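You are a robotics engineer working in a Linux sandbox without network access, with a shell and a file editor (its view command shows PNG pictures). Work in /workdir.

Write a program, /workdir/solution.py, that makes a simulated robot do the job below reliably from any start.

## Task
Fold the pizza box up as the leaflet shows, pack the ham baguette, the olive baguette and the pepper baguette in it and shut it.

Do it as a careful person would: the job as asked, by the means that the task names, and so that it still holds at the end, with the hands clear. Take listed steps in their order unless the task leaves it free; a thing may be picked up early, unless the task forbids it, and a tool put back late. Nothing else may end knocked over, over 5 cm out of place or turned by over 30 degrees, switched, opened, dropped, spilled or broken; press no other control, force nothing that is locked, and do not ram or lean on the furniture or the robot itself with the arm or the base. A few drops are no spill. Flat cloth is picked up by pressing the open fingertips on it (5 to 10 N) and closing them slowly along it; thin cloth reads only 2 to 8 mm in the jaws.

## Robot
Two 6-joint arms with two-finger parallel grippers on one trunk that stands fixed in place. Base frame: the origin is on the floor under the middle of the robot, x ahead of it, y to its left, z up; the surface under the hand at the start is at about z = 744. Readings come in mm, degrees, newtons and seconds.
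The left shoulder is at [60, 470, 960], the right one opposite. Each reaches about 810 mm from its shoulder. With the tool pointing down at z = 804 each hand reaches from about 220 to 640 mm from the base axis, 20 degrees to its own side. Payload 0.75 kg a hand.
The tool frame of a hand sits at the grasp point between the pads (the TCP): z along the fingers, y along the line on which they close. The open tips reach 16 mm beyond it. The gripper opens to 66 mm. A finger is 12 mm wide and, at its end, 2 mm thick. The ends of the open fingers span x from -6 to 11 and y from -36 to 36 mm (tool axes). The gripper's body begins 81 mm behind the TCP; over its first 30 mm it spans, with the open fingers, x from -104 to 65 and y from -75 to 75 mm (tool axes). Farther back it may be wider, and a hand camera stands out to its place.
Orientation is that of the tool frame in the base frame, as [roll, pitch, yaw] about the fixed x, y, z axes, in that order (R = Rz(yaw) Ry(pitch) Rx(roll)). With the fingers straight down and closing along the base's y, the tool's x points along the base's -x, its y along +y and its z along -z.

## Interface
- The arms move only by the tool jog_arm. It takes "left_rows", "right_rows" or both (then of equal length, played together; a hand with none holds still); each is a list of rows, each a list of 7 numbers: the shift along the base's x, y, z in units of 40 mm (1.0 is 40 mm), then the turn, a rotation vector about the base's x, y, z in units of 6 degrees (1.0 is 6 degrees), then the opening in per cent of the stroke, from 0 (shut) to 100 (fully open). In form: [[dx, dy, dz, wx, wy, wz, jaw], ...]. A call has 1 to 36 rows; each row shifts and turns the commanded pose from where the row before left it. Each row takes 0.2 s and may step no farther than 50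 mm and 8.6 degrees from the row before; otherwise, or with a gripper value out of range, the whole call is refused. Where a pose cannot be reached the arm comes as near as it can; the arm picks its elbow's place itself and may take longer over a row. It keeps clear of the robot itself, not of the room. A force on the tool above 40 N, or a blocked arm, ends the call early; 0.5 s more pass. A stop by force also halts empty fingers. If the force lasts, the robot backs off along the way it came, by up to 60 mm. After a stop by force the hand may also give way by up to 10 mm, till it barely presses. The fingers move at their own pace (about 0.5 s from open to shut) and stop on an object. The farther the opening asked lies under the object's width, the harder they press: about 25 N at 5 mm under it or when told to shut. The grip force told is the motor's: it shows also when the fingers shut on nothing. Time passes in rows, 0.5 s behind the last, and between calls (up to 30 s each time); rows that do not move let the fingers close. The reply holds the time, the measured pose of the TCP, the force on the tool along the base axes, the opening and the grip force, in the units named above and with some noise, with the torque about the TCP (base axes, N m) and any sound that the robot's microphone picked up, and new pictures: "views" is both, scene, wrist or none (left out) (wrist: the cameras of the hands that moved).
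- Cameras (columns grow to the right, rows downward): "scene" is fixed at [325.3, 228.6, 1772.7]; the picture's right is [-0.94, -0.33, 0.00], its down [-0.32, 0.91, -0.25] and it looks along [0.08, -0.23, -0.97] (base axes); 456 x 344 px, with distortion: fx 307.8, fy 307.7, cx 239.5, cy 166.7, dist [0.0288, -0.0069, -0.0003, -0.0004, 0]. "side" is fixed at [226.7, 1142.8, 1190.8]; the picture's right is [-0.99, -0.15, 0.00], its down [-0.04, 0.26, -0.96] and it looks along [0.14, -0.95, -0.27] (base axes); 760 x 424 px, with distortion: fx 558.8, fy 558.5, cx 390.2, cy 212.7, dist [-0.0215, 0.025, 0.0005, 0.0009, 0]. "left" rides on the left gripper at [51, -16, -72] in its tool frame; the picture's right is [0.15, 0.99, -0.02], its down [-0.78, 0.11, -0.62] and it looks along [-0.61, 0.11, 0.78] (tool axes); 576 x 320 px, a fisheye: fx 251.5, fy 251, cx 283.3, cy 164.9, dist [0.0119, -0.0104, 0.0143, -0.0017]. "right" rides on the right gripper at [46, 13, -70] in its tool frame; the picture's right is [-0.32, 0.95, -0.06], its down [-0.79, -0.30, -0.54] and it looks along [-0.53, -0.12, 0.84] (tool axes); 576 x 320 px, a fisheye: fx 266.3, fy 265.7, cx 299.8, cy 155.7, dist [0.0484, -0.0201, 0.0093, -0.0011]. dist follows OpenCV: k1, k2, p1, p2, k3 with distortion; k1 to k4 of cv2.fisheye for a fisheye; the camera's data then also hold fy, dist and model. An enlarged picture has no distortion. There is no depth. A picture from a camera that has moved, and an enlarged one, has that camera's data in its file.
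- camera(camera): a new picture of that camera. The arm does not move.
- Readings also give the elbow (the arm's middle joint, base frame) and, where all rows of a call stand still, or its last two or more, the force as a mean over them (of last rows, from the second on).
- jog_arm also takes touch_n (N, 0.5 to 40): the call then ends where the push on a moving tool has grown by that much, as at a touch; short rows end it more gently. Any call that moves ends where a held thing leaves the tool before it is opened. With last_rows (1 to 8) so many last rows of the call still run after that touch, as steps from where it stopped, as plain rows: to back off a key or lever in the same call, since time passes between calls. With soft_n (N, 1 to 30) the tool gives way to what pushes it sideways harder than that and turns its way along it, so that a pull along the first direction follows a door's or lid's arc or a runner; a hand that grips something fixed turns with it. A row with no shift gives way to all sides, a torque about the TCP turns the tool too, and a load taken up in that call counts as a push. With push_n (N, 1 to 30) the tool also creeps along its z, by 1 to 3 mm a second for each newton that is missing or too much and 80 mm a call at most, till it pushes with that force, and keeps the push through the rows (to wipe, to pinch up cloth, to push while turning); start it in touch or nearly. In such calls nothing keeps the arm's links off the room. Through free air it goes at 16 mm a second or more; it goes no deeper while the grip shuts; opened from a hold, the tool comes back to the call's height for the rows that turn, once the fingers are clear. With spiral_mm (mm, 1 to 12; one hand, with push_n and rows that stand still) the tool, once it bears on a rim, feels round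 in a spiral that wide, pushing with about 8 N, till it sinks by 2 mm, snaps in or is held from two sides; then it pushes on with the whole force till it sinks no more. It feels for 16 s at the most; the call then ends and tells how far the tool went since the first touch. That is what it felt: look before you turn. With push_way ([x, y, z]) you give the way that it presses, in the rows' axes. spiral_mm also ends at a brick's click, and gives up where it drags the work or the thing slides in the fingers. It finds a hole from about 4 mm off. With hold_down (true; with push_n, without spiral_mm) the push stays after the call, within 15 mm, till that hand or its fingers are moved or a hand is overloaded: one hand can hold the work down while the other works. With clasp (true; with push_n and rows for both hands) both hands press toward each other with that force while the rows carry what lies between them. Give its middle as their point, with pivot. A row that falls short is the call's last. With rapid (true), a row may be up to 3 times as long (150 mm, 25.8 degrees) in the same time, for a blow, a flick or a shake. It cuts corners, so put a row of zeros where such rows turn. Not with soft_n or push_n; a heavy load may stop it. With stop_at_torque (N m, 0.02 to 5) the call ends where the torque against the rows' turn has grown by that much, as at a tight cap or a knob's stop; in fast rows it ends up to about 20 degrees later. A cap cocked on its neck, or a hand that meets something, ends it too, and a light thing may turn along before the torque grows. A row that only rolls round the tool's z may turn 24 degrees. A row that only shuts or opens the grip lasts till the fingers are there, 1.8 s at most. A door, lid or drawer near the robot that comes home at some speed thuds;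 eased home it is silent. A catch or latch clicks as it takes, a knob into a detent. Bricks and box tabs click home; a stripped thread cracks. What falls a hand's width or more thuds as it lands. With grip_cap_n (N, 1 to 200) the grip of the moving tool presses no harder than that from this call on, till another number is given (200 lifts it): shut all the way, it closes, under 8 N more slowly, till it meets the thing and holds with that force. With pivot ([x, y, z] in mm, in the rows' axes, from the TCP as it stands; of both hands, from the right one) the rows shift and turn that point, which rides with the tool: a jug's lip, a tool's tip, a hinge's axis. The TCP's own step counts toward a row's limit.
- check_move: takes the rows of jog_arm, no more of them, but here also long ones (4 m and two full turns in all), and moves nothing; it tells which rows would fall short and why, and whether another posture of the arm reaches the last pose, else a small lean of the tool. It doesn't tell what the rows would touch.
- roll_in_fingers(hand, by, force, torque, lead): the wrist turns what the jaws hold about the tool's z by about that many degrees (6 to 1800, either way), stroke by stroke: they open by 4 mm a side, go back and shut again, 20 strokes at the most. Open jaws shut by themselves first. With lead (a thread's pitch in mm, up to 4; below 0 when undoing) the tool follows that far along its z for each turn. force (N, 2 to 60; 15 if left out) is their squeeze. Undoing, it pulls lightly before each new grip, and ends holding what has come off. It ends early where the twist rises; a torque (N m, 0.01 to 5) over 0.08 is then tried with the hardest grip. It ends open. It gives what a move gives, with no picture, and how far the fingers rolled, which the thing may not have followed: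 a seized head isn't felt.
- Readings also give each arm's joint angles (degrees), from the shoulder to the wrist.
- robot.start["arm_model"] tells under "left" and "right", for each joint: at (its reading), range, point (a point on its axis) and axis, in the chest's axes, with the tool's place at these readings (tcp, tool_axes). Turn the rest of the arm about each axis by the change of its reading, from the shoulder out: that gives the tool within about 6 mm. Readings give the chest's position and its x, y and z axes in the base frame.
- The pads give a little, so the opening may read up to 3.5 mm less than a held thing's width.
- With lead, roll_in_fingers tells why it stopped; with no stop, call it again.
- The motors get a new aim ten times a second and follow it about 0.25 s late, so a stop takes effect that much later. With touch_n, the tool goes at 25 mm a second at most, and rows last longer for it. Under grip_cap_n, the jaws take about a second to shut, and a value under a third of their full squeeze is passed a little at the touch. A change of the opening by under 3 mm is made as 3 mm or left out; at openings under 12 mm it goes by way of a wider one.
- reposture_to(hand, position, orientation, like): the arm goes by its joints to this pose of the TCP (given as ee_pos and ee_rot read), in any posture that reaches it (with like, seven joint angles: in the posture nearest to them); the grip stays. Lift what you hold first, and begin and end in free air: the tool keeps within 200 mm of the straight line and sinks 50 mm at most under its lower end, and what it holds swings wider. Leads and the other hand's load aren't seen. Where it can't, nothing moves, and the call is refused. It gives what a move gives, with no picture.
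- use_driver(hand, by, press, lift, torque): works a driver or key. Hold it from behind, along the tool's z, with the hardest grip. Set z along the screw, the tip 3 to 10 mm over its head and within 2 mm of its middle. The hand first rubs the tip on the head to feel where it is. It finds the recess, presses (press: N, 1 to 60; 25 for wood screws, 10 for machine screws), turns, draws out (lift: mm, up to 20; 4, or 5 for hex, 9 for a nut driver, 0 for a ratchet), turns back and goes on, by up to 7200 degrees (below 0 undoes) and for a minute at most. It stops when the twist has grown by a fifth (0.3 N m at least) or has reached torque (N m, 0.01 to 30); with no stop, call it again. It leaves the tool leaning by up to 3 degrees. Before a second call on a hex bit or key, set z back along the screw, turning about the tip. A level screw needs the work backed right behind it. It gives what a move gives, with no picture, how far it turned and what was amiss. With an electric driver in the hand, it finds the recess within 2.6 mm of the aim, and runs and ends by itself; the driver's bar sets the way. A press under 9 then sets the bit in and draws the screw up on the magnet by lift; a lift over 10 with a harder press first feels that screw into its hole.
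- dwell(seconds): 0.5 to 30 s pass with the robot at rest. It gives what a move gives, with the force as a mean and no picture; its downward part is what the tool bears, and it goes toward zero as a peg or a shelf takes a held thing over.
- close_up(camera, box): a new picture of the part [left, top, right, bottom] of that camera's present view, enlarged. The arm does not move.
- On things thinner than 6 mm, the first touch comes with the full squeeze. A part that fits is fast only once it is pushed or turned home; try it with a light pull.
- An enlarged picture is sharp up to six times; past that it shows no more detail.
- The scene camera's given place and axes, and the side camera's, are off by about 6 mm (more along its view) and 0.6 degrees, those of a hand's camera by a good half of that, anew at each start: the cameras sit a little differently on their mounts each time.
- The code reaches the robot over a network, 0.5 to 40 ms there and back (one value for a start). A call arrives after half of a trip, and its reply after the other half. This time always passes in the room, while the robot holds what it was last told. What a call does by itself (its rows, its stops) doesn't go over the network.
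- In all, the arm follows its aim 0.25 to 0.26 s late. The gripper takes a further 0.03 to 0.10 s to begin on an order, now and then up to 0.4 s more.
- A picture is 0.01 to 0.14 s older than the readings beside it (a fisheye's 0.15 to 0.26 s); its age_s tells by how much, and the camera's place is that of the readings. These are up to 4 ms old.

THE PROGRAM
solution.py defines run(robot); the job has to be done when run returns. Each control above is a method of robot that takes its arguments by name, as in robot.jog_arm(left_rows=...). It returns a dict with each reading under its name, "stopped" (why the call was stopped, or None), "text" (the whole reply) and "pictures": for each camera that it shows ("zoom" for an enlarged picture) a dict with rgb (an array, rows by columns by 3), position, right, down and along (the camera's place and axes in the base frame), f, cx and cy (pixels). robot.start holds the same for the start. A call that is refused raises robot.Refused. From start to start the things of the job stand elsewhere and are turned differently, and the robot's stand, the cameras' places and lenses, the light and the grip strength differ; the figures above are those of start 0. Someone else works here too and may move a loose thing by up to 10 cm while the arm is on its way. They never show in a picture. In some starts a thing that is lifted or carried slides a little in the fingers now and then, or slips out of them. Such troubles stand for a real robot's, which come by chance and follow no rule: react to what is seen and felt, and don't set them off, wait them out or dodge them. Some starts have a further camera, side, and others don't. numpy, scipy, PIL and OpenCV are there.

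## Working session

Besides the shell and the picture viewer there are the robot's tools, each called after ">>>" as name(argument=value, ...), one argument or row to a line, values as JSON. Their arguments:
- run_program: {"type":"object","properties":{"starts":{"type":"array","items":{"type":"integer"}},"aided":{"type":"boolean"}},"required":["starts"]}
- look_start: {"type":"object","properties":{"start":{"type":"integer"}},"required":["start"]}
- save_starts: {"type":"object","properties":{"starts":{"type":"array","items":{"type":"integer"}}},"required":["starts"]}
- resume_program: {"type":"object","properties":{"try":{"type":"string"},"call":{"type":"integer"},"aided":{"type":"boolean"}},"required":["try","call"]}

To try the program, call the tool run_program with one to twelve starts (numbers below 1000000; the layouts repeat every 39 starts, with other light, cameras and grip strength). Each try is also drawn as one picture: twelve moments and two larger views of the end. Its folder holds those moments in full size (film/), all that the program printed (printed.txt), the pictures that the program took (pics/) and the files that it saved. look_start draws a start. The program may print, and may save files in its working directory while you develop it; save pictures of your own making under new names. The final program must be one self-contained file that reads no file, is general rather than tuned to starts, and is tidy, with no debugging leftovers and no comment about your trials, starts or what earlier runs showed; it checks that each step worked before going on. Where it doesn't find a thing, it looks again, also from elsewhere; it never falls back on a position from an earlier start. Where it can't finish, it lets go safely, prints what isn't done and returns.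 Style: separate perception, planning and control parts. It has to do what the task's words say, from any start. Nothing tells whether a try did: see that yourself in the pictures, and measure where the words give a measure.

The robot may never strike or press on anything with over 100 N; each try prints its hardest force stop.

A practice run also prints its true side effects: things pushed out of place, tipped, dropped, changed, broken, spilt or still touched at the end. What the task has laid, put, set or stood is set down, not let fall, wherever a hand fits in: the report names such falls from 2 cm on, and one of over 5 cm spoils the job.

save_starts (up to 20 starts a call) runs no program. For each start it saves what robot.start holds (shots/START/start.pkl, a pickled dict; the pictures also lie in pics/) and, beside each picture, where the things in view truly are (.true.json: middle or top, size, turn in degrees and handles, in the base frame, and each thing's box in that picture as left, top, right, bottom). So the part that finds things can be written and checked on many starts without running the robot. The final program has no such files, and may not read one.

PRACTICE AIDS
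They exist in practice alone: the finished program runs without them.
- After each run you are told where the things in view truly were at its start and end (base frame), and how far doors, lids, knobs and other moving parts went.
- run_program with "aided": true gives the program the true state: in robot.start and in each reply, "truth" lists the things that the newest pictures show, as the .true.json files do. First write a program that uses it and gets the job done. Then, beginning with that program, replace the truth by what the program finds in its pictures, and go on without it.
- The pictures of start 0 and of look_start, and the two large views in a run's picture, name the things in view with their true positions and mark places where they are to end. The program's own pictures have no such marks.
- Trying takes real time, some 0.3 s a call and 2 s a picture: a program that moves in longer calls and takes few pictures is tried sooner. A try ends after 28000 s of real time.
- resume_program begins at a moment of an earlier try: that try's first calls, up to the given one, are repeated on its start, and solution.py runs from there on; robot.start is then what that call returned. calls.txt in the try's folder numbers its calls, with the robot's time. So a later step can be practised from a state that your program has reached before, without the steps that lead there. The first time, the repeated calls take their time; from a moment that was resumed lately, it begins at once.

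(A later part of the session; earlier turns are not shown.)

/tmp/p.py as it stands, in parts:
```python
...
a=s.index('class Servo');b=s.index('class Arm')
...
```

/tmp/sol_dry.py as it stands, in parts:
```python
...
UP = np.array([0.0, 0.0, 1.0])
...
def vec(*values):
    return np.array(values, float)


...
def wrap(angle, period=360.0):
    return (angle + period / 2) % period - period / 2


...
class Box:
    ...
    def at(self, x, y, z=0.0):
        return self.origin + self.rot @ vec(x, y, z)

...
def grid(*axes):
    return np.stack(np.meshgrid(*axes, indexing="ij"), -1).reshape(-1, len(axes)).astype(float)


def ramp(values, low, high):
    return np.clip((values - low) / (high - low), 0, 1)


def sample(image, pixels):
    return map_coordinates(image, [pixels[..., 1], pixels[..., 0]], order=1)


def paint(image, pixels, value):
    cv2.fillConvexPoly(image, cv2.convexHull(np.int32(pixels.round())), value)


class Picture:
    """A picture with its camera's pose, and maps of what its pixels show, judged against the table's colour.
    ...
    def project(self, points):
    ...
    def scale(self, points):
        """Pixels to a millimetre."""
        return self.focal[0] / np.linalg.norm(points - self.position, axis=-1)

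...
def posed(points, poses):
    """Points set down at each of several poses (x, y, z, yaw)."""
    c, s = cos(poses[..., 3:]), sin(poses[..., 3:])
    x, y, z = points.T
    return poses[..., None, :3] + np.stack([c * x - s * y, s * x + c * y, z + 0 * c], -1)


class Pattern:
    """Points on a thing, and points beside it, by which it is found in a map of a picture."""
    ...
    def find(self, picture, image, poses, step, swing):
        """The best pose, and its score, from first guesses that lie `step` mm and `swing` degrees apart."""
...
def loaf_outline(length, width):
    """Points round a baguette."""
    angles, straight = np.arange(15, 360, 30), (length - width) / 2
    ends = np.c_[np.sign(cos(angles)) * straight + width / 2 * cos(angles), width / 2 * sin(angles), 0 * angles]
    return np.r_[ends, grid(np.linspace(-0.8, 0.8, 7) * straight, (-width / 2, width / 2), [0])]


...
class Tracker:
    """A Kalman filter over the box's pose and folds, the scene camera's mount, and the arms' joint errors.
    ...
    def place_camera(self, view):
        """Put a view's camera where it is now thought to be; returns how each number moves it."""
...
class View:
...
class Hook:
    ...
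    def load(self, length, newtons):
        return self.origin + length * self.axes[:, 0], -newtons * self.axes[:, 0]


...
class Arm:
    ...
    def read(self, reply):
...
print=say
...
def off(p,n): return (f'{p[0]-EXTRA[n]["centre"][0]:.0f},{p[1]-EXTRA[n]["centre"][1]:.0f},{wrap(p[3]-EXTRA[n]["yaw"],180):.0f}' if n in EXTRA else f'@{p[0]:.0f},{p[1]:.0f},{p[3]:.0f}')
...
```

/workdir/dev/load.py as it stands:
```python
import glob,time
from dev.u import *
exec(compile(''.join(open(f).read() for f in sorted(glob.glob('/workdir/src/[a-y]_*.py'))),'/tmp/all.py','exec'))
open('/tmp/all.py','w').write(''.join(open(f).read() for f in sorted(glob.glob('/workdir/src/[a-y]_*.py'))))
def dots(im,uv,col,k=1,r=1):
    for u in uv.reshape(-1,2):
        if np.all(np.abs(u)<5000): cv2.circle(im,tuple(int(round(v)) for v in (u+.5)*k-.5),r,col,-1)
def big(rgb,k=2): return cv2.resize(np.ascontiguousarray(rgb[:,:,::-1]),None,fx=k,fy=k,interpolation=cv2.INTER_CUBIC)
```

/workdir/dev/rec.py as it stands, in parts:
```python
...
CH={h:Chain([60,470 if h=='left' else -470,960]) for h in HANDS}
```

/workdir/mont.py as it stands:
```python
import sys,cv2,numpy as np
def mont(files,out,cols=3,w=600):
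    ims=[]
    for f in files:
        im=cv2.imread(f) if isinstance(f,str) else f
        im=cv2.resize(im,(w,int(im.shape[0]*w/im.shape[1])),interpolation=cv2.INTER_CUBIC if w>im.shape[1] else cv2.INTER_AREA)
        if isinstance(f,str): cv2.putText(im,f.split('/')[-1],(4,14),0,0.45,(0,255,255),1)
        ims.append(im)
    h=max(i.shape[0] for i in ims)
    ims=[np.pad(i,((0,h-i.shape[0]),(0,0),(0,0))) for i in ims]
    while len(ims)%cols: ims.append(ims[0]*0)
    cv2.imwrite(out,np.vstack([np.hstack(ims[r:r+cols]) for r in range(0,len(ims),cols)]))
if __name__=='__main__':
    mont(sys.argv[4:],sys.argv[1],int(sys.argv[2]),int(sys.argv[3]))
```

```bash
cd /workdir && ./part 064_start122 45 190 150 | grep -v "room\|^ # " | sed 's/ s[0-9]*\/[0-9]* l[0-9]*\/[0-9]* r[0-9]*\/[0-9]*//' | head -48
```

```text
47 s242/244 r116/117 d 2 1 0 0 
50 s254/258 d 2 1 0 0 
== 52 raising the sides
 plan near P=1 0.1s None
 plan far P=1 0.0s None
54 s254/258 d 2 1 0 0 
 plan near P=58 0.8s 6.5 [ 461. -147.] 10 right sc0 [-114. 39.] hold [50. 66.] [ 0.1 -0.7]
 plan far P=58 1.2s 2.5 [ 365. -219.] 10 right sc0 [114. 37.] hold [ 0. 66.] [ 0.4 -0.5]
60 s235/241 r52/53 d 2 1 0 0 
69 s238/242 r82/84 d 1 0 1 0 
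 plan near P=1 0.1s None
 plan far P=1 0.3s 2 [ 371. -211.] 15 right sc0.2 [114. 37.] hold [ 0. 66.] [ 0.3 -0.6]
74 d 1 0 1 0 
82 crease t121 box=371,-215,15 Ls=137 Lfe=-3 Lbe=-3 | 5 1 6 w26 g2 p14
96 d 2 0 1 0 far:88/93 far front ear:-20/-40 far back ear:-20/-40
 fold far: 164 (11) true 93
 fold far front ear: 13 (1) true -40
 fold far back ear: -14 (1) true -40
96 d 2 0 1 0 far:165/93 far front ear:-20/-40 far back ear:-20/-40
 plan near P=1 0.1s None
98 s268/275 d 1 0 1 0 far:165/93 far front ear:-19/-40 far back ear:-20/-40
 plan near P=670 7.0s 6.5 [ 432. -143.] -30 left sc0 [-114. 39.] hold [50. 33.] [0. 0.]
 plan near P=2094 16.4s 6.3 [ 424. -151.] -24 left sc0 [-114. 39.] hold [50. 33.] [0. 0.]
104 s207/215 r87/104 d 2 0 1 0 far:166/93 far front ear:-19/-40 far back ear:-19/-40
111 s190/195 r89/107 d 0 0 1 0 far:166/90 far front ear:-19/-40 far back ear:-19/-40
 plan near P=1 1.0s 1.1 [ 425. -151.] -24 left sc0 [-114. 39.] hold [50. 66.] [-0.2 0.6]
116 d 1 0 1 0 far:167/90 far front ear:-19/-40 far back ear:-19/-40
Trouble in raising the sides: stopped in row 5 (right hand): the force on the tool passed its limit at 40 N
123 s251/274 d 1 0 1 0 far:167/82 far front ear:-19/-36 far back ear:-19/-40
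 plan near P=1 1.0s 2.2 [ 433. -140.] -26 left sc0 [-114. 39.] hold [50. 66.] [-0.3 0.6]
130 d 1 0 1 0 far:168/82 far front ear:-18/-36 far back ear:-19/-40
Trouble in raising the sides: stopped in row 5 (right hand): the force on the tool passed its limit at 40 N
137 s214/274 d 1 0 1 0 far:168/81 far front ear:-18/-32 far back ear:-19/-35
 plan near P=1 1.1s 1.9 [ 442. -133.] -27 left sc0 [-114. 39.] hold [50. 66.] [-0.3 0.6]
144 d 1 0 2 0 far:168/81 far front ear:-18/-32 far back ear:-19/-35
Trouble in raising the sides: stopped in row 5 (right hand): the force on the tool passed its limit at 40 N
151 s214/274 d 1 0 2 0 far:168/80 far front ear:-18/-28 far back ear:-19/-30
 plan near P=1 1.0s 3.5 [ 453. -126.] -28 left sc0 [-114. 39.] hold [50. 66.] [-0.3 0.6]
155 s213/274 d 1 0 2 0 far:169/80 far front ear:-18/-28 far back ear:-19/-30
 plan near P=263 3.4s 3.8 [ 465. -125.] -19 left sc0 [-114. 39.] hold [50. 66.] [-0.3 0.6]
162 d 1 1 2 0 far:170/80 far front ear:-15/-28 far back ear:-19/-30
Trouble in raising the sides: the finger has missed the edge
175 see False s157/219 d -15 12 2 -2 far:170/75
177 s186/218 d 13 -4 2 -3 far:170/75
183 d 13 -4 2 -3 far:170/75
 fold near: 162 (2) true 0
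 fold near front ear: -24 (0) true 0
 fold near back ear: 5 (1) true 0
```

```bash
cd /workdir && ./part 064_start109 330 400 230 | grep -v "room\| fold " | sed 's/ s[0-9]*\/[0-9]* l[0-9]*\/[0-9]* r[0-9]*\/[0-9]*//' | grep -v "^[0-9]* s[0-9]\|^[0-9]* d " | head -24; echo; ./part 064_start130 530 600 150 | head -40
```

```text
== 331 raising the back wall
 plan back P=1 0.3s 0.9 [ 368. -109.] -3 right sc0 [ 36. -341.] hold [25. 0.] [ 0.1 -0.5]
352 set t594 box=367,-117,-2 Rbe=90 Lbe=90 bw=88 lid=8 | -3 1 -1 w2 g33 p8
== 361 turning the wings in
 plan near wing P=1 0.2s 2.7 [ 372. -114.] -3 right sc1.5 [-114. -251.] hold [0. 0.] [ 0.1 -0.5]
 plan far wing P=1 0.2s 1.2 [ 372. -114.] -3 right sc1 [ 114. -250.] hold [0. 0.] [ 0.1 -0.5]
371 set t630 box=368,-121,-3 Rbe=83 bw=32 lid=6 Lw=123 | 1 1 1 w2 g33 p0
 plan near wing P=1 0.2s 3 [ 372. -118.] -3 right sc1.5 [-114. -250.] hold [0. 0.] [ 0.1 -0.5]
 # 381 ["right hand out of reach, approached as far as the arm can: row 19 (row 19: the arm would meet the robot's body; short by 14 mm and 7 degrees)"]
Trouble in turning the wings in: a pose is out of reach
 plan near wing P=1 0.2s 3.7 [ 372. -118.] -3 right sc1.5 [-114. -251.] hold [0. 0.] [ 0.1 -0.5]
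 plan near wing P=246 0.5s 3.8 [ 360. -118.] 6 right sc1 [-114. -251.] hold [-25. 0.] [-0.1 -0.5]
 # 395 ["right hand out of reach, approached as far as the arm can: row 14 (row 14: the arm would meet the robot's body; short by 21 mm and 6 degrees)"]
Trouble in turning the wings in: a pose is out of reach
 plan near wing P=1 0.2s 3.2 [ 372. -118.] -3 right sc1.5 [-114. -252.] hold [0. 0.] [ 0.1 -0.5]

532 s163/166 d 2 -2 -1 -1 far back ear:89/86 near back ear:90/87
534 room 4s 8,14,2 2,-4,0 158 h-9,-17,-15 o-7,-12,-5 p-5,-11,3
== 534 packing the pepper baguette
 plan for_packing P=1 0.8s 5.9 [ 331. -104.] -11 right sc1.8
536 s163/166 d 2 -2 -1 -1 far back ear:89/86 near back ear:90/87
538 room 3s 6,12,2 2,-4,0 158 h-9,-17,-15 o-7,-12,-5 p-5,-11,3
 plan for_packing P=374 1.0s 5.1 [295. -80.] -2 left sc2.2
541 loaf [ 1.5 4.9 0. -0.9]
543 end t985 box=329,-102,-10 | 2 1 8 w46 g2 p0
547 s138/138 d 2 -2 -1 0 far back ear:89/86 near back ear:90/87
548 end t994 | 0 1 2 w44 g4 p0
551 s166/167 d 2 -1 -1 -1 far back ear:89/86 near back ear:90/87
553 room 3s 3,12,0 2,-4,0 158 h6,-32,-82 o-39,35,-84 p32,17,70
 plan for_packing P=1 0.3s 0.7 [ 331. -104.] -11 right sc0.6
556 loaf None
Trouble in packing the pepper baguette: it is not where it was
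558 s167/167 d 2 -1 -1 -1 far back ear:89/86 near back ear:90/87
560 room 3s 3,12,0 2,-4,0 158 h-42,-21,-82 o8,18,-85 p60,55,-83
 plan for_packing P=1 1.1s None
562 s166/167 d 2 -1 -1 -1 far back ear:89/86 near back ear:90/87
564 room 3s -6,2,-4 2,-4,0 158 h-43,-21,-81 o8,20,-84 p60,54,-82
 plan for_packing P=384 0.8s 2.3 [ 355. -104.] -11 right sc0.9
568 s126/126 r54/54 d 1 -2 -1 0 far back ear:89/86 near back ear:90/87
575 s149/149 r57/61 d 2 -2 -1 0 far back ear:89/86 near back ear:90/86
 plan for_packing P=1 0.3s 0.8 [ 355. -107.] -11 right sc0.7
578 loaf None
Trouble in packing the pepper baguette: it is not where it was
580 s169/169 d 2 -1 -1 0 far back ear:89/86 near back ear:90/86
582 room 3s 2,12,0 2,-3,0 158 h-42,-22,-80 o8,19,-84 p31,17,70
 plan for_packing P=1 0.3s 0.8 [ 355. -106.] -11 right sc0.5
585 loaf None
Trouble in packing the pepper baguette: it is not where it was
587 s170/170 d 2 -1 -1 0 far back ear:89/86 near back ear:90/86
589 room 3s 6,16,1 2,-2,0 158 h-42,-22,-80 o8,19,-84 p32,17,70
 plan for_packing P=1 0.4s 0.9 [ 355. -106.] -11 right sc0.8
592 loaf None
Trouble in packing the pepper baguette: it is not where it was
594 s169/169 d 2 -1 -1 0 far back ear:89/86 near back ear:90/86
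596 room 4s 2,12,0 2,-3,0 158 h-42,-22,-80 o8,19,-84 p60,55,-84
 plan for_packing P=1 1.2s None
```

```bash
cd /workdir && sed -n '/^def loaf_outline/,/^def rectangle/p' src/c_see.py; sed -n '/    def find_room/,$p' src/c_see.py; sed -n '/^class Picture/,/def project/p;/^class Pattern/,/^def find_leaflet/p' src/c_see.py
```

```text
def loaf_outline(length, width):
    """Points round a baguette."""
    angles, straight = np.arange(15, 360, 30), (length - width) / 2
    ends = np.c_[np.sign(cos(angles)) * straight + width / 2 * cos(angles), width / 2 * sin(angles), 0 * angles]
    return np.r_[ends, grid(np.linspace(-0.8, 0.8, 7) * straight, (-width / 2, width / 2), [0])]


def find_loaves(picture, guesses, count):
    """The poses of the baguettes that lie near any of the guesses."""
    pattern, image, loaves = Pattern(loaf_outline(112, 34), loaf_outline(138, 54)), picture.food.copy(), []
    while len(loaves) < count:
        pose, score = pattern.find(picture, image, guesses, 12, 15)
        if score < 0.3:
            break
        loaves.append(pose)
        paint(image, picture.project(posed(pattern.points, pose)), 0)
    return loaves


def name_loaves(picture, loaves):
    """Tell three baguettes apart: ham is the least yellow, and pepper greener than olive."""
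    tops = picture.project(posed(grid(range(-45, 46, 2), range(-10, 11, 2), [7]), np.array(loaves)))
    red, green, blue = (sample(channel, tops) for channel in (picture.red, picture.green, picture.blue))
    ham = np.percentile(green / blue, 25, axis=1).argmin()
    olive, pepper = sorted({0, 1, 2} - {ham}, key=lambda i: np.percentile(green[i] / red[i] * green[i], 25))
    return {"ham": loaves[ham], "olive": loaves[olive], "pepper": loaves[pepper]}


def follow_loaves(loaves, expected):
    """Tell baguettes apart by where they were last, allowing that one has been moved."""
    def strain(order):
        return sum(np.linalg.norm(loaf[:2] - place[:2]) ** 0.5 for loaf, place in zip(order, expected.values()))

    return dict(zip(expected, min(permutations(loaves), key=strain)))


def rectangle(size, count=2):
    def find_room(self, expected, count):
        """The leaflet's pose, the tray's pose and size, and the poses by name of the `count` baguettes in sight."""
        box, picture = self.tracker.box, self.take("scene").picture
        guesses = grid(range(160, 760, 12), range(-600, 600, 12), [box.origin[2] + LOAF[2]], range(0, 180, 15))
        loaves, others = find_loaves(picture, guesses, count), box_mask(box, picture)
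        for loaf in loaves:
            paint(others, picture.project(posed(loaf_outline(150, 70), loaf)), 1)
        leaflet, score = find_leaflet(picture, (picture.tan - picture.clear) * (1 - others), box.origin[2])
        near = [place[:2] for place in (*loaves, *expected.values(), self.tray) if place is not None]
        if score < 0.9 or not near:
            return None
        guesses = guesses[cdist(guesses[:, :2], near).min(1) < 150]
        picture = self.close_up(guesses[:, :3]).picture
        loaves = find_loaves(picture, guesses, count)
        if len(loaves) < count:
            return None
        centre = np.mean(loaves, axis=0) if self.tray is None else self.tray
        self.tray, size = find_tray(picture, vec(*centre[:2], box.origin[2] + 11))
        named = name_loaves(picture, loaves) if loaves and not expected else follow_loaves(loaves, expected)
        return leaflet, (self.tray, size), named

    def find_loaf(self, hand, loaf):
        """A baguette's pose as the hand's camera sees it, if it still lies about where it did."""
        found = find_loaves(self.take(hand).picture, around(loaf[:3], 12, 12, loaf[3] + vec(-15, 0, 15)), 1)
        return found[0] if found and np.linalg.norm(found[0] - loaf) < 18 else None
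class Picture:
    """A picture with its camera's pose, and maps of what its pixels show, judged against the table's colour.

    Warmth is 0 for the table and 1 for the card; the food is redder. Dark pixels are none of the three.
    """

    def __init__(self, data, white=None, card=0.42):
        self.position, self.axes = vec(*data["position"]), np.c_[data["right"], data["down"], data["along"]]
        self.focal, self.centre = vec(data["f"], data.get("fy", data["f"])), vec(data["cx"], data["cy"])
        self.fisheye, self.dist = data.get("model") == "fisheye", data.get("dist", np.zeros(5))
        rgb = cv2.GaussianBlur(np.float32(data["rgb"]), (0, 0), 0.7)
        self.white, self.card = self.table_colour(rgb) if white is None else white, card
        self.red, self.green, self.blue = np.moveaxis(rgb / self.white + 0.06, -1, 0)
        self.warmth = np.log(self.red / self.blue) / card
        lit = ramp(self.red, 0.26, 0.34)
        self.tan = ramp(self.warmth, 0.33, 0.67) * lit
        self.clear = ramp(self.warmth, 0.67, 0.33) * ramp(self.red, 0.42, 0.52)
        self.food = ramp(np.log(self.red / self.green) / card, 0.5, 0.72) * lit

    def table_colour(self, rgb):
        pixels = self.project(grid(range(250, 700, 10), range(-450, 450, 10), [TABLE_HEIGHT]))
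        colours = np.stack([sample(channel, pixels) for channel in np.moveaxis(rgb, -1, 0)], -1)
        blue = colours[:, 2]
        return np.median(colours[blue >= np.percentile(blue[blue > 0], 75)], axis=0)

    def project(self, points):
class Pattern:
    """Points on a thing, and points beside it, by which it is found in a map of a picture."""

    def __init__(self, inside, outside):
        self.points = np.r_[inside, outside]
        self.weights = np.r_[np.full(len(inside), 1 / len(inside)), np.full(len(outside), -1 / len(outside))]

    def score(self, picture, image, poses):
        return np.concatenate([sample(image, picture.project(posed(self.points, part))) @ self.weights
                               for part in np.array_split(poses, len(poses) // 2000 + 1)])

    def find(self, picture, image, poses, step, swing):
        """The best pose, and its score, from first guesses that lie `step` mm and `swing` degrees apart."""
        moves = grid(*[(-1, 0, 1)] * 2, [0], (-1, 0, 1))
        scale = picture.scale(poses[:, :3].mean(0))
        for level in range(6):
            scores = self.score(picture, cv2.GaussianBlur(image, (0, 0), scale * max(step / 2, 3)), poses)
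            best = poses[np.argsort(-scores)[:24 >> level or 1]]
            step, swing = step / 2, swing / 2
            poses = (best[:, None] + moves * (step, step, 0, swing)).reshape(-1, 4)
        return best[0], scores.max()


def around(centre, reach, step, yaws):
    offsets = np.arange(-reach, reach + 1, step)
    return np.r_[centre, 0] + grid(offsets, offsets, [0], yaws)


def find_leaflet(picture, image, height):
```

```bash
cd /workdir && ls runs/064_start130/pics | tail -8; ls runs/064_start130 | head -20; sed -n 1,15p dev/rec.py; cat > /tmp/t.py <<'E'
import sys; sys.path.insert(0,'/workdir')
from mont import mont
import glob
f=sorted(glob.glob('/workdir/runs/064_start130/pics/*zoom*.png')+glob.glob('/workdir/runs/064_start130/pics/*close*.png'))
print(len(f),f[-2:]); mont(f[-2:],'/tmp/m.png',2,520)
E
./py /tmp/t.py
```

```text
672_right.json
672_right.png
674_zoom.json
674_zoom.png
675_scene.json
675_scene.png
676_zoom.json
676_zoom.png
calls.txt
film
film.png
log.pkl
out.txt
pics
printed.txt
solution.py
start.pkl
views.pkl
exec(open('/workdir/dev/load.py').read())
def records(run):
    d=glob.glob(f'/workdir/runs/{run}')[0]; f=open(d+'/views.pkl','rb'); st=d.split('start')[1].split('_')[0]
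    s=pickle.load(open(sorted(glob.glob(f'/workdir/runs/*start{st}/start.pkl'))[-1],'rb')); ch={h:Arm(h,s).chain for h in HANDS}; out=[]
    while 1:
        try: out.append(dict(pickle.load(f),chains=ch))
        except EOFError: return out
def setup(r):
    T=Tracker(r['chains'],np.zeros(4)); T.mean,T.cov=r['mean'].copy(),r['cov'].copy(); T.locked=r.get('locked',{}); V=[]
    for cam,raw,col,mount,q in r['views']:
        data=dict(raw,rgb=cv2.imdecode(raw['rgb'],1)); v=View(cam,Picture(data,*col),mount,q); v.rgb=data['rgb']; T.place_camera(v); V.append(v)
    return T,V
def draw(T,v,k=1,text=''):
    T.place_camera(v); im=big(v.rgb,k); c=Contour(T.box,v.picture.position); u=v.picture.project(c.points)
    dots(im,u[c.against_table],(255,0,0),k); dots(im,u[~c.against_table],(0,0,255),k); cv2.putText(im,text,(4,16),0,.55,(0,255,255),1); return im
115 ['/workdir/runs/064_start130/pics/674_zoom.png', '/workdir/runs/064_start130/pics/676_zoom.png']
```

View /tmp/m.png

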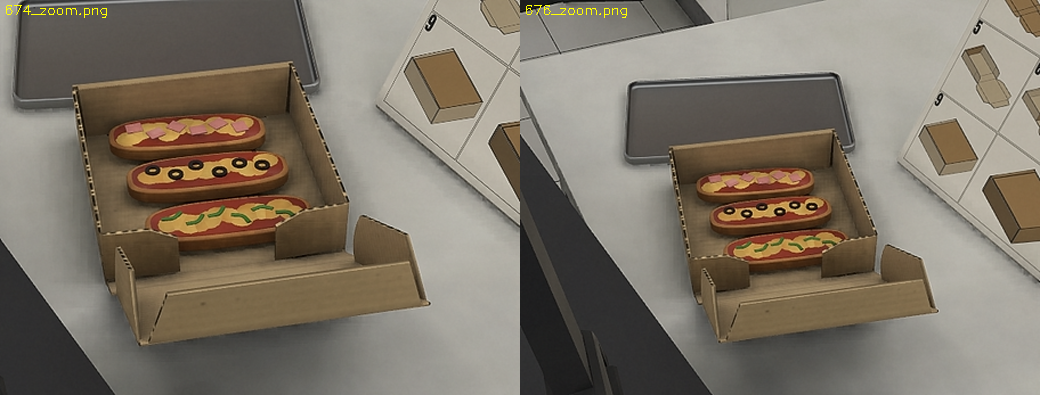

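```bash
cd /workdir && sed -n '/    def view(self/,/    def update/p' src/c_see.py; cat dev/load.py | head -30; cat runs/064_start130/pics/676_zoom.json | cut -c1-300
```

```text
    def view(self, camera, data):
        picture = Picture(data, *self.colours.get(camera, ()))
        self.colours[camera] = picture.white, picture.card
        view = View(camera, picture, (picture.position, picture.axes))
        if camera in HANDS:
            arm = self.rig.arms[camera]
            mount, sure = self.mounts.get(camera) or camera_mount(picture, *arm.chain.tip_pose(arm.q_read))
            self.mounts[camera] = sure and (mount, sure)
            view = View(camera, picture, mount, arm.q_read)
        if self.tracker:
            self.tracker.place_camera(view)
        return view

    def take(self, camera):
        return self.view(camera, self.rig.call("camera", camera=camera)["pictures"][camera])

    def close_up(self, points):
        pixels, size = self.overview.project(points), vec(*self.overview.red.shape[::-1])
        half = size * min((np.ptp(pixels, axis=0) / 2 / size).max() + 0.05, 0.5)
        middle = np.clip((pixels.min(0) + pixels.max(0)) / 2, half, size - half)
        reply = self.rig.call("close_up", camera="scene", box=[int(v) for v in (*middle - half, *middle + half)])
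        return self.view("scene", reply["pictures"]["zoom"])

    def box_view(self):
        """A close view of the box, with room for panels that may not have been folded."""
        box = self.tracker.box
        unfolded = box.folded({name: low for name, (low, _) in self.unsure.items()})
        return self.close_up(np.r_[box.surface(), unfolded.surface()])

    def learn_colours(self, view):
        """Take the colours of card and table from both sides of the blank's outline."""
        picture = view.picture
        contour = Contour(self.tracker.box, picture.position)
        card, table = (sample(picture.warmth, pixels)[sample(shown, pixels) > 0.5] for pixels, shown in (
            (picture.project(contour.points - 12 * contour.outwards), picture.tan),
            (picture.project(contour.points + 12 * contour.outwards), picture.clear)))
        if min(len(card), len(table)) > 30:
            cast = np.exp(np.median(table) * picture.card * vec(0.5, 0, -0.5))
            self.colours[view.camera] = picture.white * cast, picture.card * (np.median(card) - np.median(table))

    def update(self, views):
import glob,time
from dev.u import *
exec(compile(''.join(open(f).read() for f in sorted(glob.glob('/workdir/src/[a-y]_*.py'))),'/tmp/all.py','exec'))
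open('/tmp/all.py','w').write(''.join(open(f).read() for f in sorted(glob.glob('/workdir/src/[a-y]_*.py'))))
def dots(im,uv,col,k=1,r=1):
    for u in uv.reshape(-1,2):
        if np.all(np.abs(u)<5000): cv2.circle(im,tuple(int(round(v)) for v in (u+.5)*k-.5),r,col,-1)
def big(rgb,k=2): return cv2.resize(np.ascontiguousarray(rgb[:,:,::-1]),None,fx=k,fy=k,interpolation=cv2.INTER_CUBIC)
{"position": [-35.6, -849.2, 1411.4], "right": [0.8496, -0.5275, 0.0], "down": [-0.3566, -0.5743, -0.7369], "along": [0.3887, 0.6261, -0.676], "f": 891.2, "cx": 256.8, "cy": 259.9, "age_s": 0.057}
```

```bash
cd /workdir && cat > dev/loafset.py <<'E'
# builds /workdir/dev/loafset.pkl: (run, call, file, camera data, colours, tracker mean, truth) for room close-ups and hand views of loaves
exec(open('/workdir/dev/rec.py').read())
import json
out=[]
for d in sorted(sum((glob.glob(f'/workdir/runs/{a}') for a in sys.argv[1:]),[])):
    L=pickle.load(open(d+'/log.pkl','rb'))
    F=sorted(glob.glob(d+'/pics/*.png'),key=lambda f:int(f.split('/')[-1].split('_')[0])); C=[n for n,e in enumerate(L) if e and e['name'] in('camera','close_up')]
    F=F[len(F)-len(C):]; T=open(d+'/out.txt').read(); last=None
    for n,f in zip(C,F):
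        room=re.search(rf'\n{n+1} room',T); hand=re.search(rf'\n{n+1} loaf',T)
        if not(room or hand): continue
        if re.search(r'== (\d+) shutting',T) and n>int(re.search(r'== (\d+) shutting',T)[1]): continue
        s=pickle.loads(L[n]['job']); tr={k.split()[0]:vec(*v['centre'],v['yaw']) for k,v in L[n]['extra'].items() if 'baguette' in k or k in('pizza box','baking tray')}
        key=[tuple(np.round(v[:2]/8)) for k,v in tr.items() if k!='pizza']
        if room and key==last: continue
        if room: last=key
        out.append(dict(run=d.split('/')[-1],n=n+1,file=f,cam=json.load(open(f[:-3]+'json')),colours=s['colours'],mean=s['tr'][0],truth=tr,hand=L[n]['kw']['camera'] if hand else None))
pickle.dump(out,open('/workdir/dev/loafset.pkl','wb')); print(len(out),sum(o['hand'] is None for o in out))
E
sed -i '2a import sys' dev/loafset.py; ./py dev/loafset.py '058*' '06[124]*'
cat > dev/loaflib.py <<'E'
exec(open('/workdir/dev/rec.py').read())
SET=pickle.load(open('/workdir/dev/loafset.pkl','rb'))
def pic(o):
    rgb=cv2.imread(o['file'])[:,:,::-1]; p=Picture(dict(o['cam'],rgb=rgb),*o['colours'][o['hand'] or 'scene']); p.rgb=rgb
    T=Tracker(CH,np.zeros(4)); T.mean=o['mean']
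    if not o['hand']: T.place_camera(View('scene',p,(p.position,p.axes)))
    return p,T.box
E
cat > /tmp/t.py <<'E'
exec(open('/workdir/dev/loaflib.py').read())
from mont import mont
ims=[]
S=[o for o in SET if not o['hand']]
for o in [o for o in S if o['run']=='064_start130'][-2:-1]+[[o for o in S if o['run']==r][-1] for r in('064_start129','064_start125')]:
    p,box=pic(o); u=p.project(box.at(0,0)).astype(int); r=int(130*p.scale(box.at(0,0))); c=lambda a:a[max(u[1]-r,0):u[1]+r,max(u[0]-r,0):u[0]+r]
    g=lambda a:cv2.cvtColor(np.uint8(255*np.clip(c(a),0,1)),cv2.COLOR_GRAY2BGR)
    print(o['colours']['scene']); ims+=[np.ascontiguousarray(c(p.rgb)[:,:,::-1]),g(p.food),g(np.log(p.red/p.green)/p.card/1.5),g(p.warmth/3)]
mont(ims,'/tmp/m.png',4,260)
E
./py /tmp/t.py
```

```text
324 184
(array([179.43, 177.57, 169.42]), np.float32(0.34096238))
(array([216.91, 216.77, 220.3 ]), np.float32(0.34805036))
(array([186.79, 171.59, 168.12]), np.float32(0.5428656))
```

View /tmp/m.png

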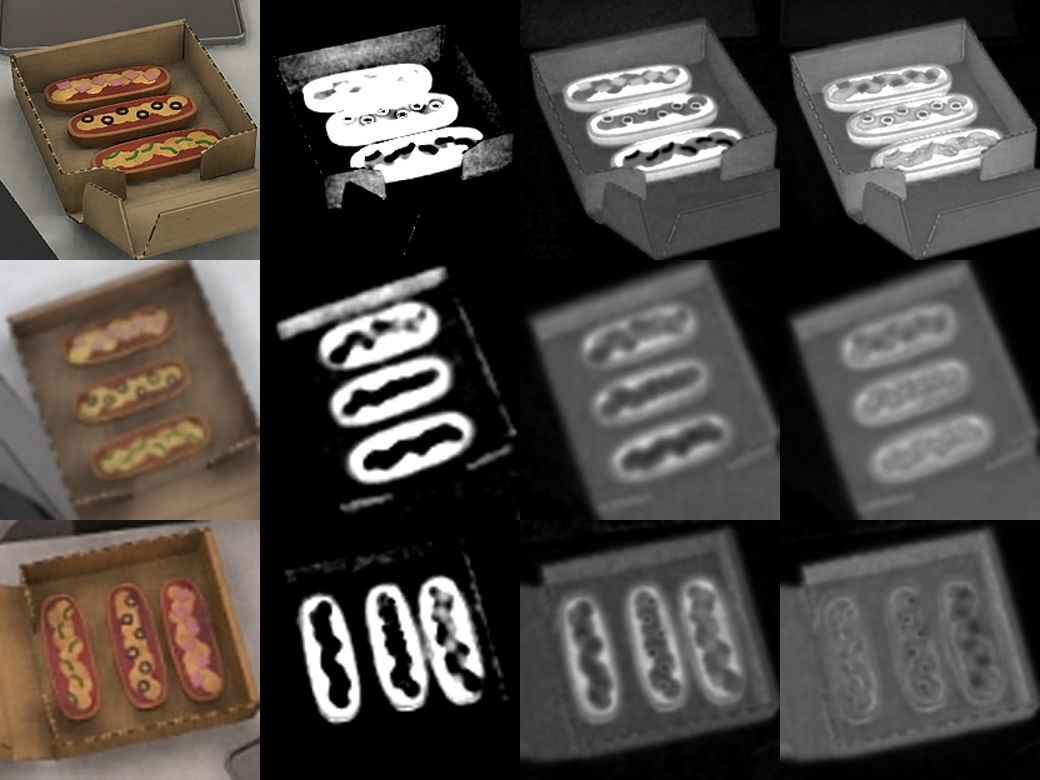

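```bash
cd /workdir && cat > /tmp/t.py <<'E'
exec(open('/workdir/dev/loaflib.py').read())
import sys
def make(ring,mid,wm,pct,z):
    def f(picture,guesses,count):
        red=np.log(picture.red/picture.green)/picture.card*ramp(picture.red,0.26,0.34)
        top=max(np.percentile(sample(red,picture.project(guesses[::12,:3])),pct),0.72) if pct else 0.72
        image=ramp(red,0.5,top)
        P=Pattern(loaf_outline(*ring),loaf_outline(138,54)); m=grid(np.linspace(-36,36,7),(-mid,mid),[2])
        P.points=np.r_[P.points,m]+z*UP; n=len(P.weights)//2; P.weights=np.r_[P.weights[:n],P.weights[n:]*(1-wm),np.full(len(m),-wm/len(m))]
        out=[]
        while len(out)<count:
            pose,score=P.find(picture,image,guesses,12,15); out.append(np.r_[pose,score]); paint(image,picture.project(posed(loaf_outline(134,50),pose)),0)
        return out
    return f
V={'old':make((112,34),3,0,0,0),'a':make((112,34),3,0,99,0),'b':make((112,34),3,.4,99,0),'c':make((108,30),3,.4,99,2),'d':make((112,32),3,.3,98,2)}
S=[o for o in SET if not o['hand']]; k=int(sys.argv[1]); R={v:[] for v in V}
for o in S[k::2]:
    p,box=pic(o); off=box.origin-o['truth']['pizza'][:3]; tr=np.array([o['truth'][n] for n in('ham','olive','pepper')]); tr[:,:2]+=off[:2]
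    g=grid(range(160,760,12),range(-600,600,12),[box.origin[2]+16],range(0,180,15)); g=g[cdist(g[:,:2],tr[:,:2]).min(1)<100]
    for v,f in V.items():
        L=np.array(f(p,g,4)); i=cdist(tr[:,:2],L[:3,:2]).argmin(1)
        R[v].append((o['run'],o['n'],np.linalg.norm(L[i,:2]-tr[:,:2],axis=1).max(),np.abs(wrap(L[i,3]-tr[:,3],180)).max(),L[:3,4].min(),L[3,4]))
pickle.dump(R,open(f'/tmp/R{k}.pkl','wb'))
E
cat > /tmp/t2.py <<'E'
import pickle,numpy as np
A,B=(pickle.load(open(f'/tmp/R{k}.pkl','rb')) for k in(0,1))
for v in A:
    r=A[v]+B[v]; x=np.array([a[2:] for a in r]); print(v,'pos',np.percentile(x[:,0],[50,90,97,100]).round(1),'yaw',np.percentile(x[:,1],[50,90,97,100]).round(1),'third',np.percentile(x[:,2],[0,3,50]).round(2),'fourth',np.percentile(x[:,3],[50,97,100]).round(2))
    print('   ',[(a[0][1:].replace('start',''),a[1],round(a[2]),round(a[3]),round(float(a[4]),2)) for a in r if a[2]>12 or a[3]>8][:9])
E
time (OMP_NUM_THREADS=1 ./py /tmp/t.py 0 & OMP_NUM_THREADS=1 ./py /tmp/t.py 1; wait); python3 /tmp/t2.py
```

```text
old pos [ 3.2 10.1 35.9 99.1] yaw [ 1.1  3.1 16.7 89.2] third [0.33 0.35 0.7 ] fourth [0.03 0.33 0.43]
    [('58_73', 522, 15, 16, 0.45), ('62_33', 564, 55, 2, 0.36), ('64_123', 564, 18, 17, 0.35), ('64_130', 504, 14, 3, 0.45), ('64_130', 534, 19, 16, 0.34), ('64_130', 582, 80, 84, 0.34), ('62_33', 549, 50, 0, 0.35), ('62_33', 579, 99, 89, 0.38), ('64_123', 549, 13, 11, 0.37)]
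a pos [ 3.2  6.2  8.2 34.8] yaw [ 1.2  2.6  4.1 21.8] third [0.16 0.32 0.49] fourth [0.01 0.12 0.16]
    [('64_130', 582, 34, 3, 0.16), ('64_130', 553, 34, 22, 0.17), ('64_130', 618, 35, 4, 0.16)]
b pos [ 3.2  5.7  7.9 11.1] yaw [1.3 2.6 3.9 7. ] third [0.23 0.27 0.42] fourth [0.01 0.11 0.13]
    []
c pos [3.4 5.4 6.5 9. ] yaw [1.2 2.2 2.7 3.5] third [0.26 0.3  0.44] fourth [0.01 0.11 0.13]
    []
d pos [ 2.8  4.9  7.1 10. ] yaw [1.1 2.2 3.  7.4] third [0.28 0.32 0.49] fourth [0.01 0.11 0.13]
    []
real	1m14.494s
user	2m25.033s
sys	0m1.687s
```

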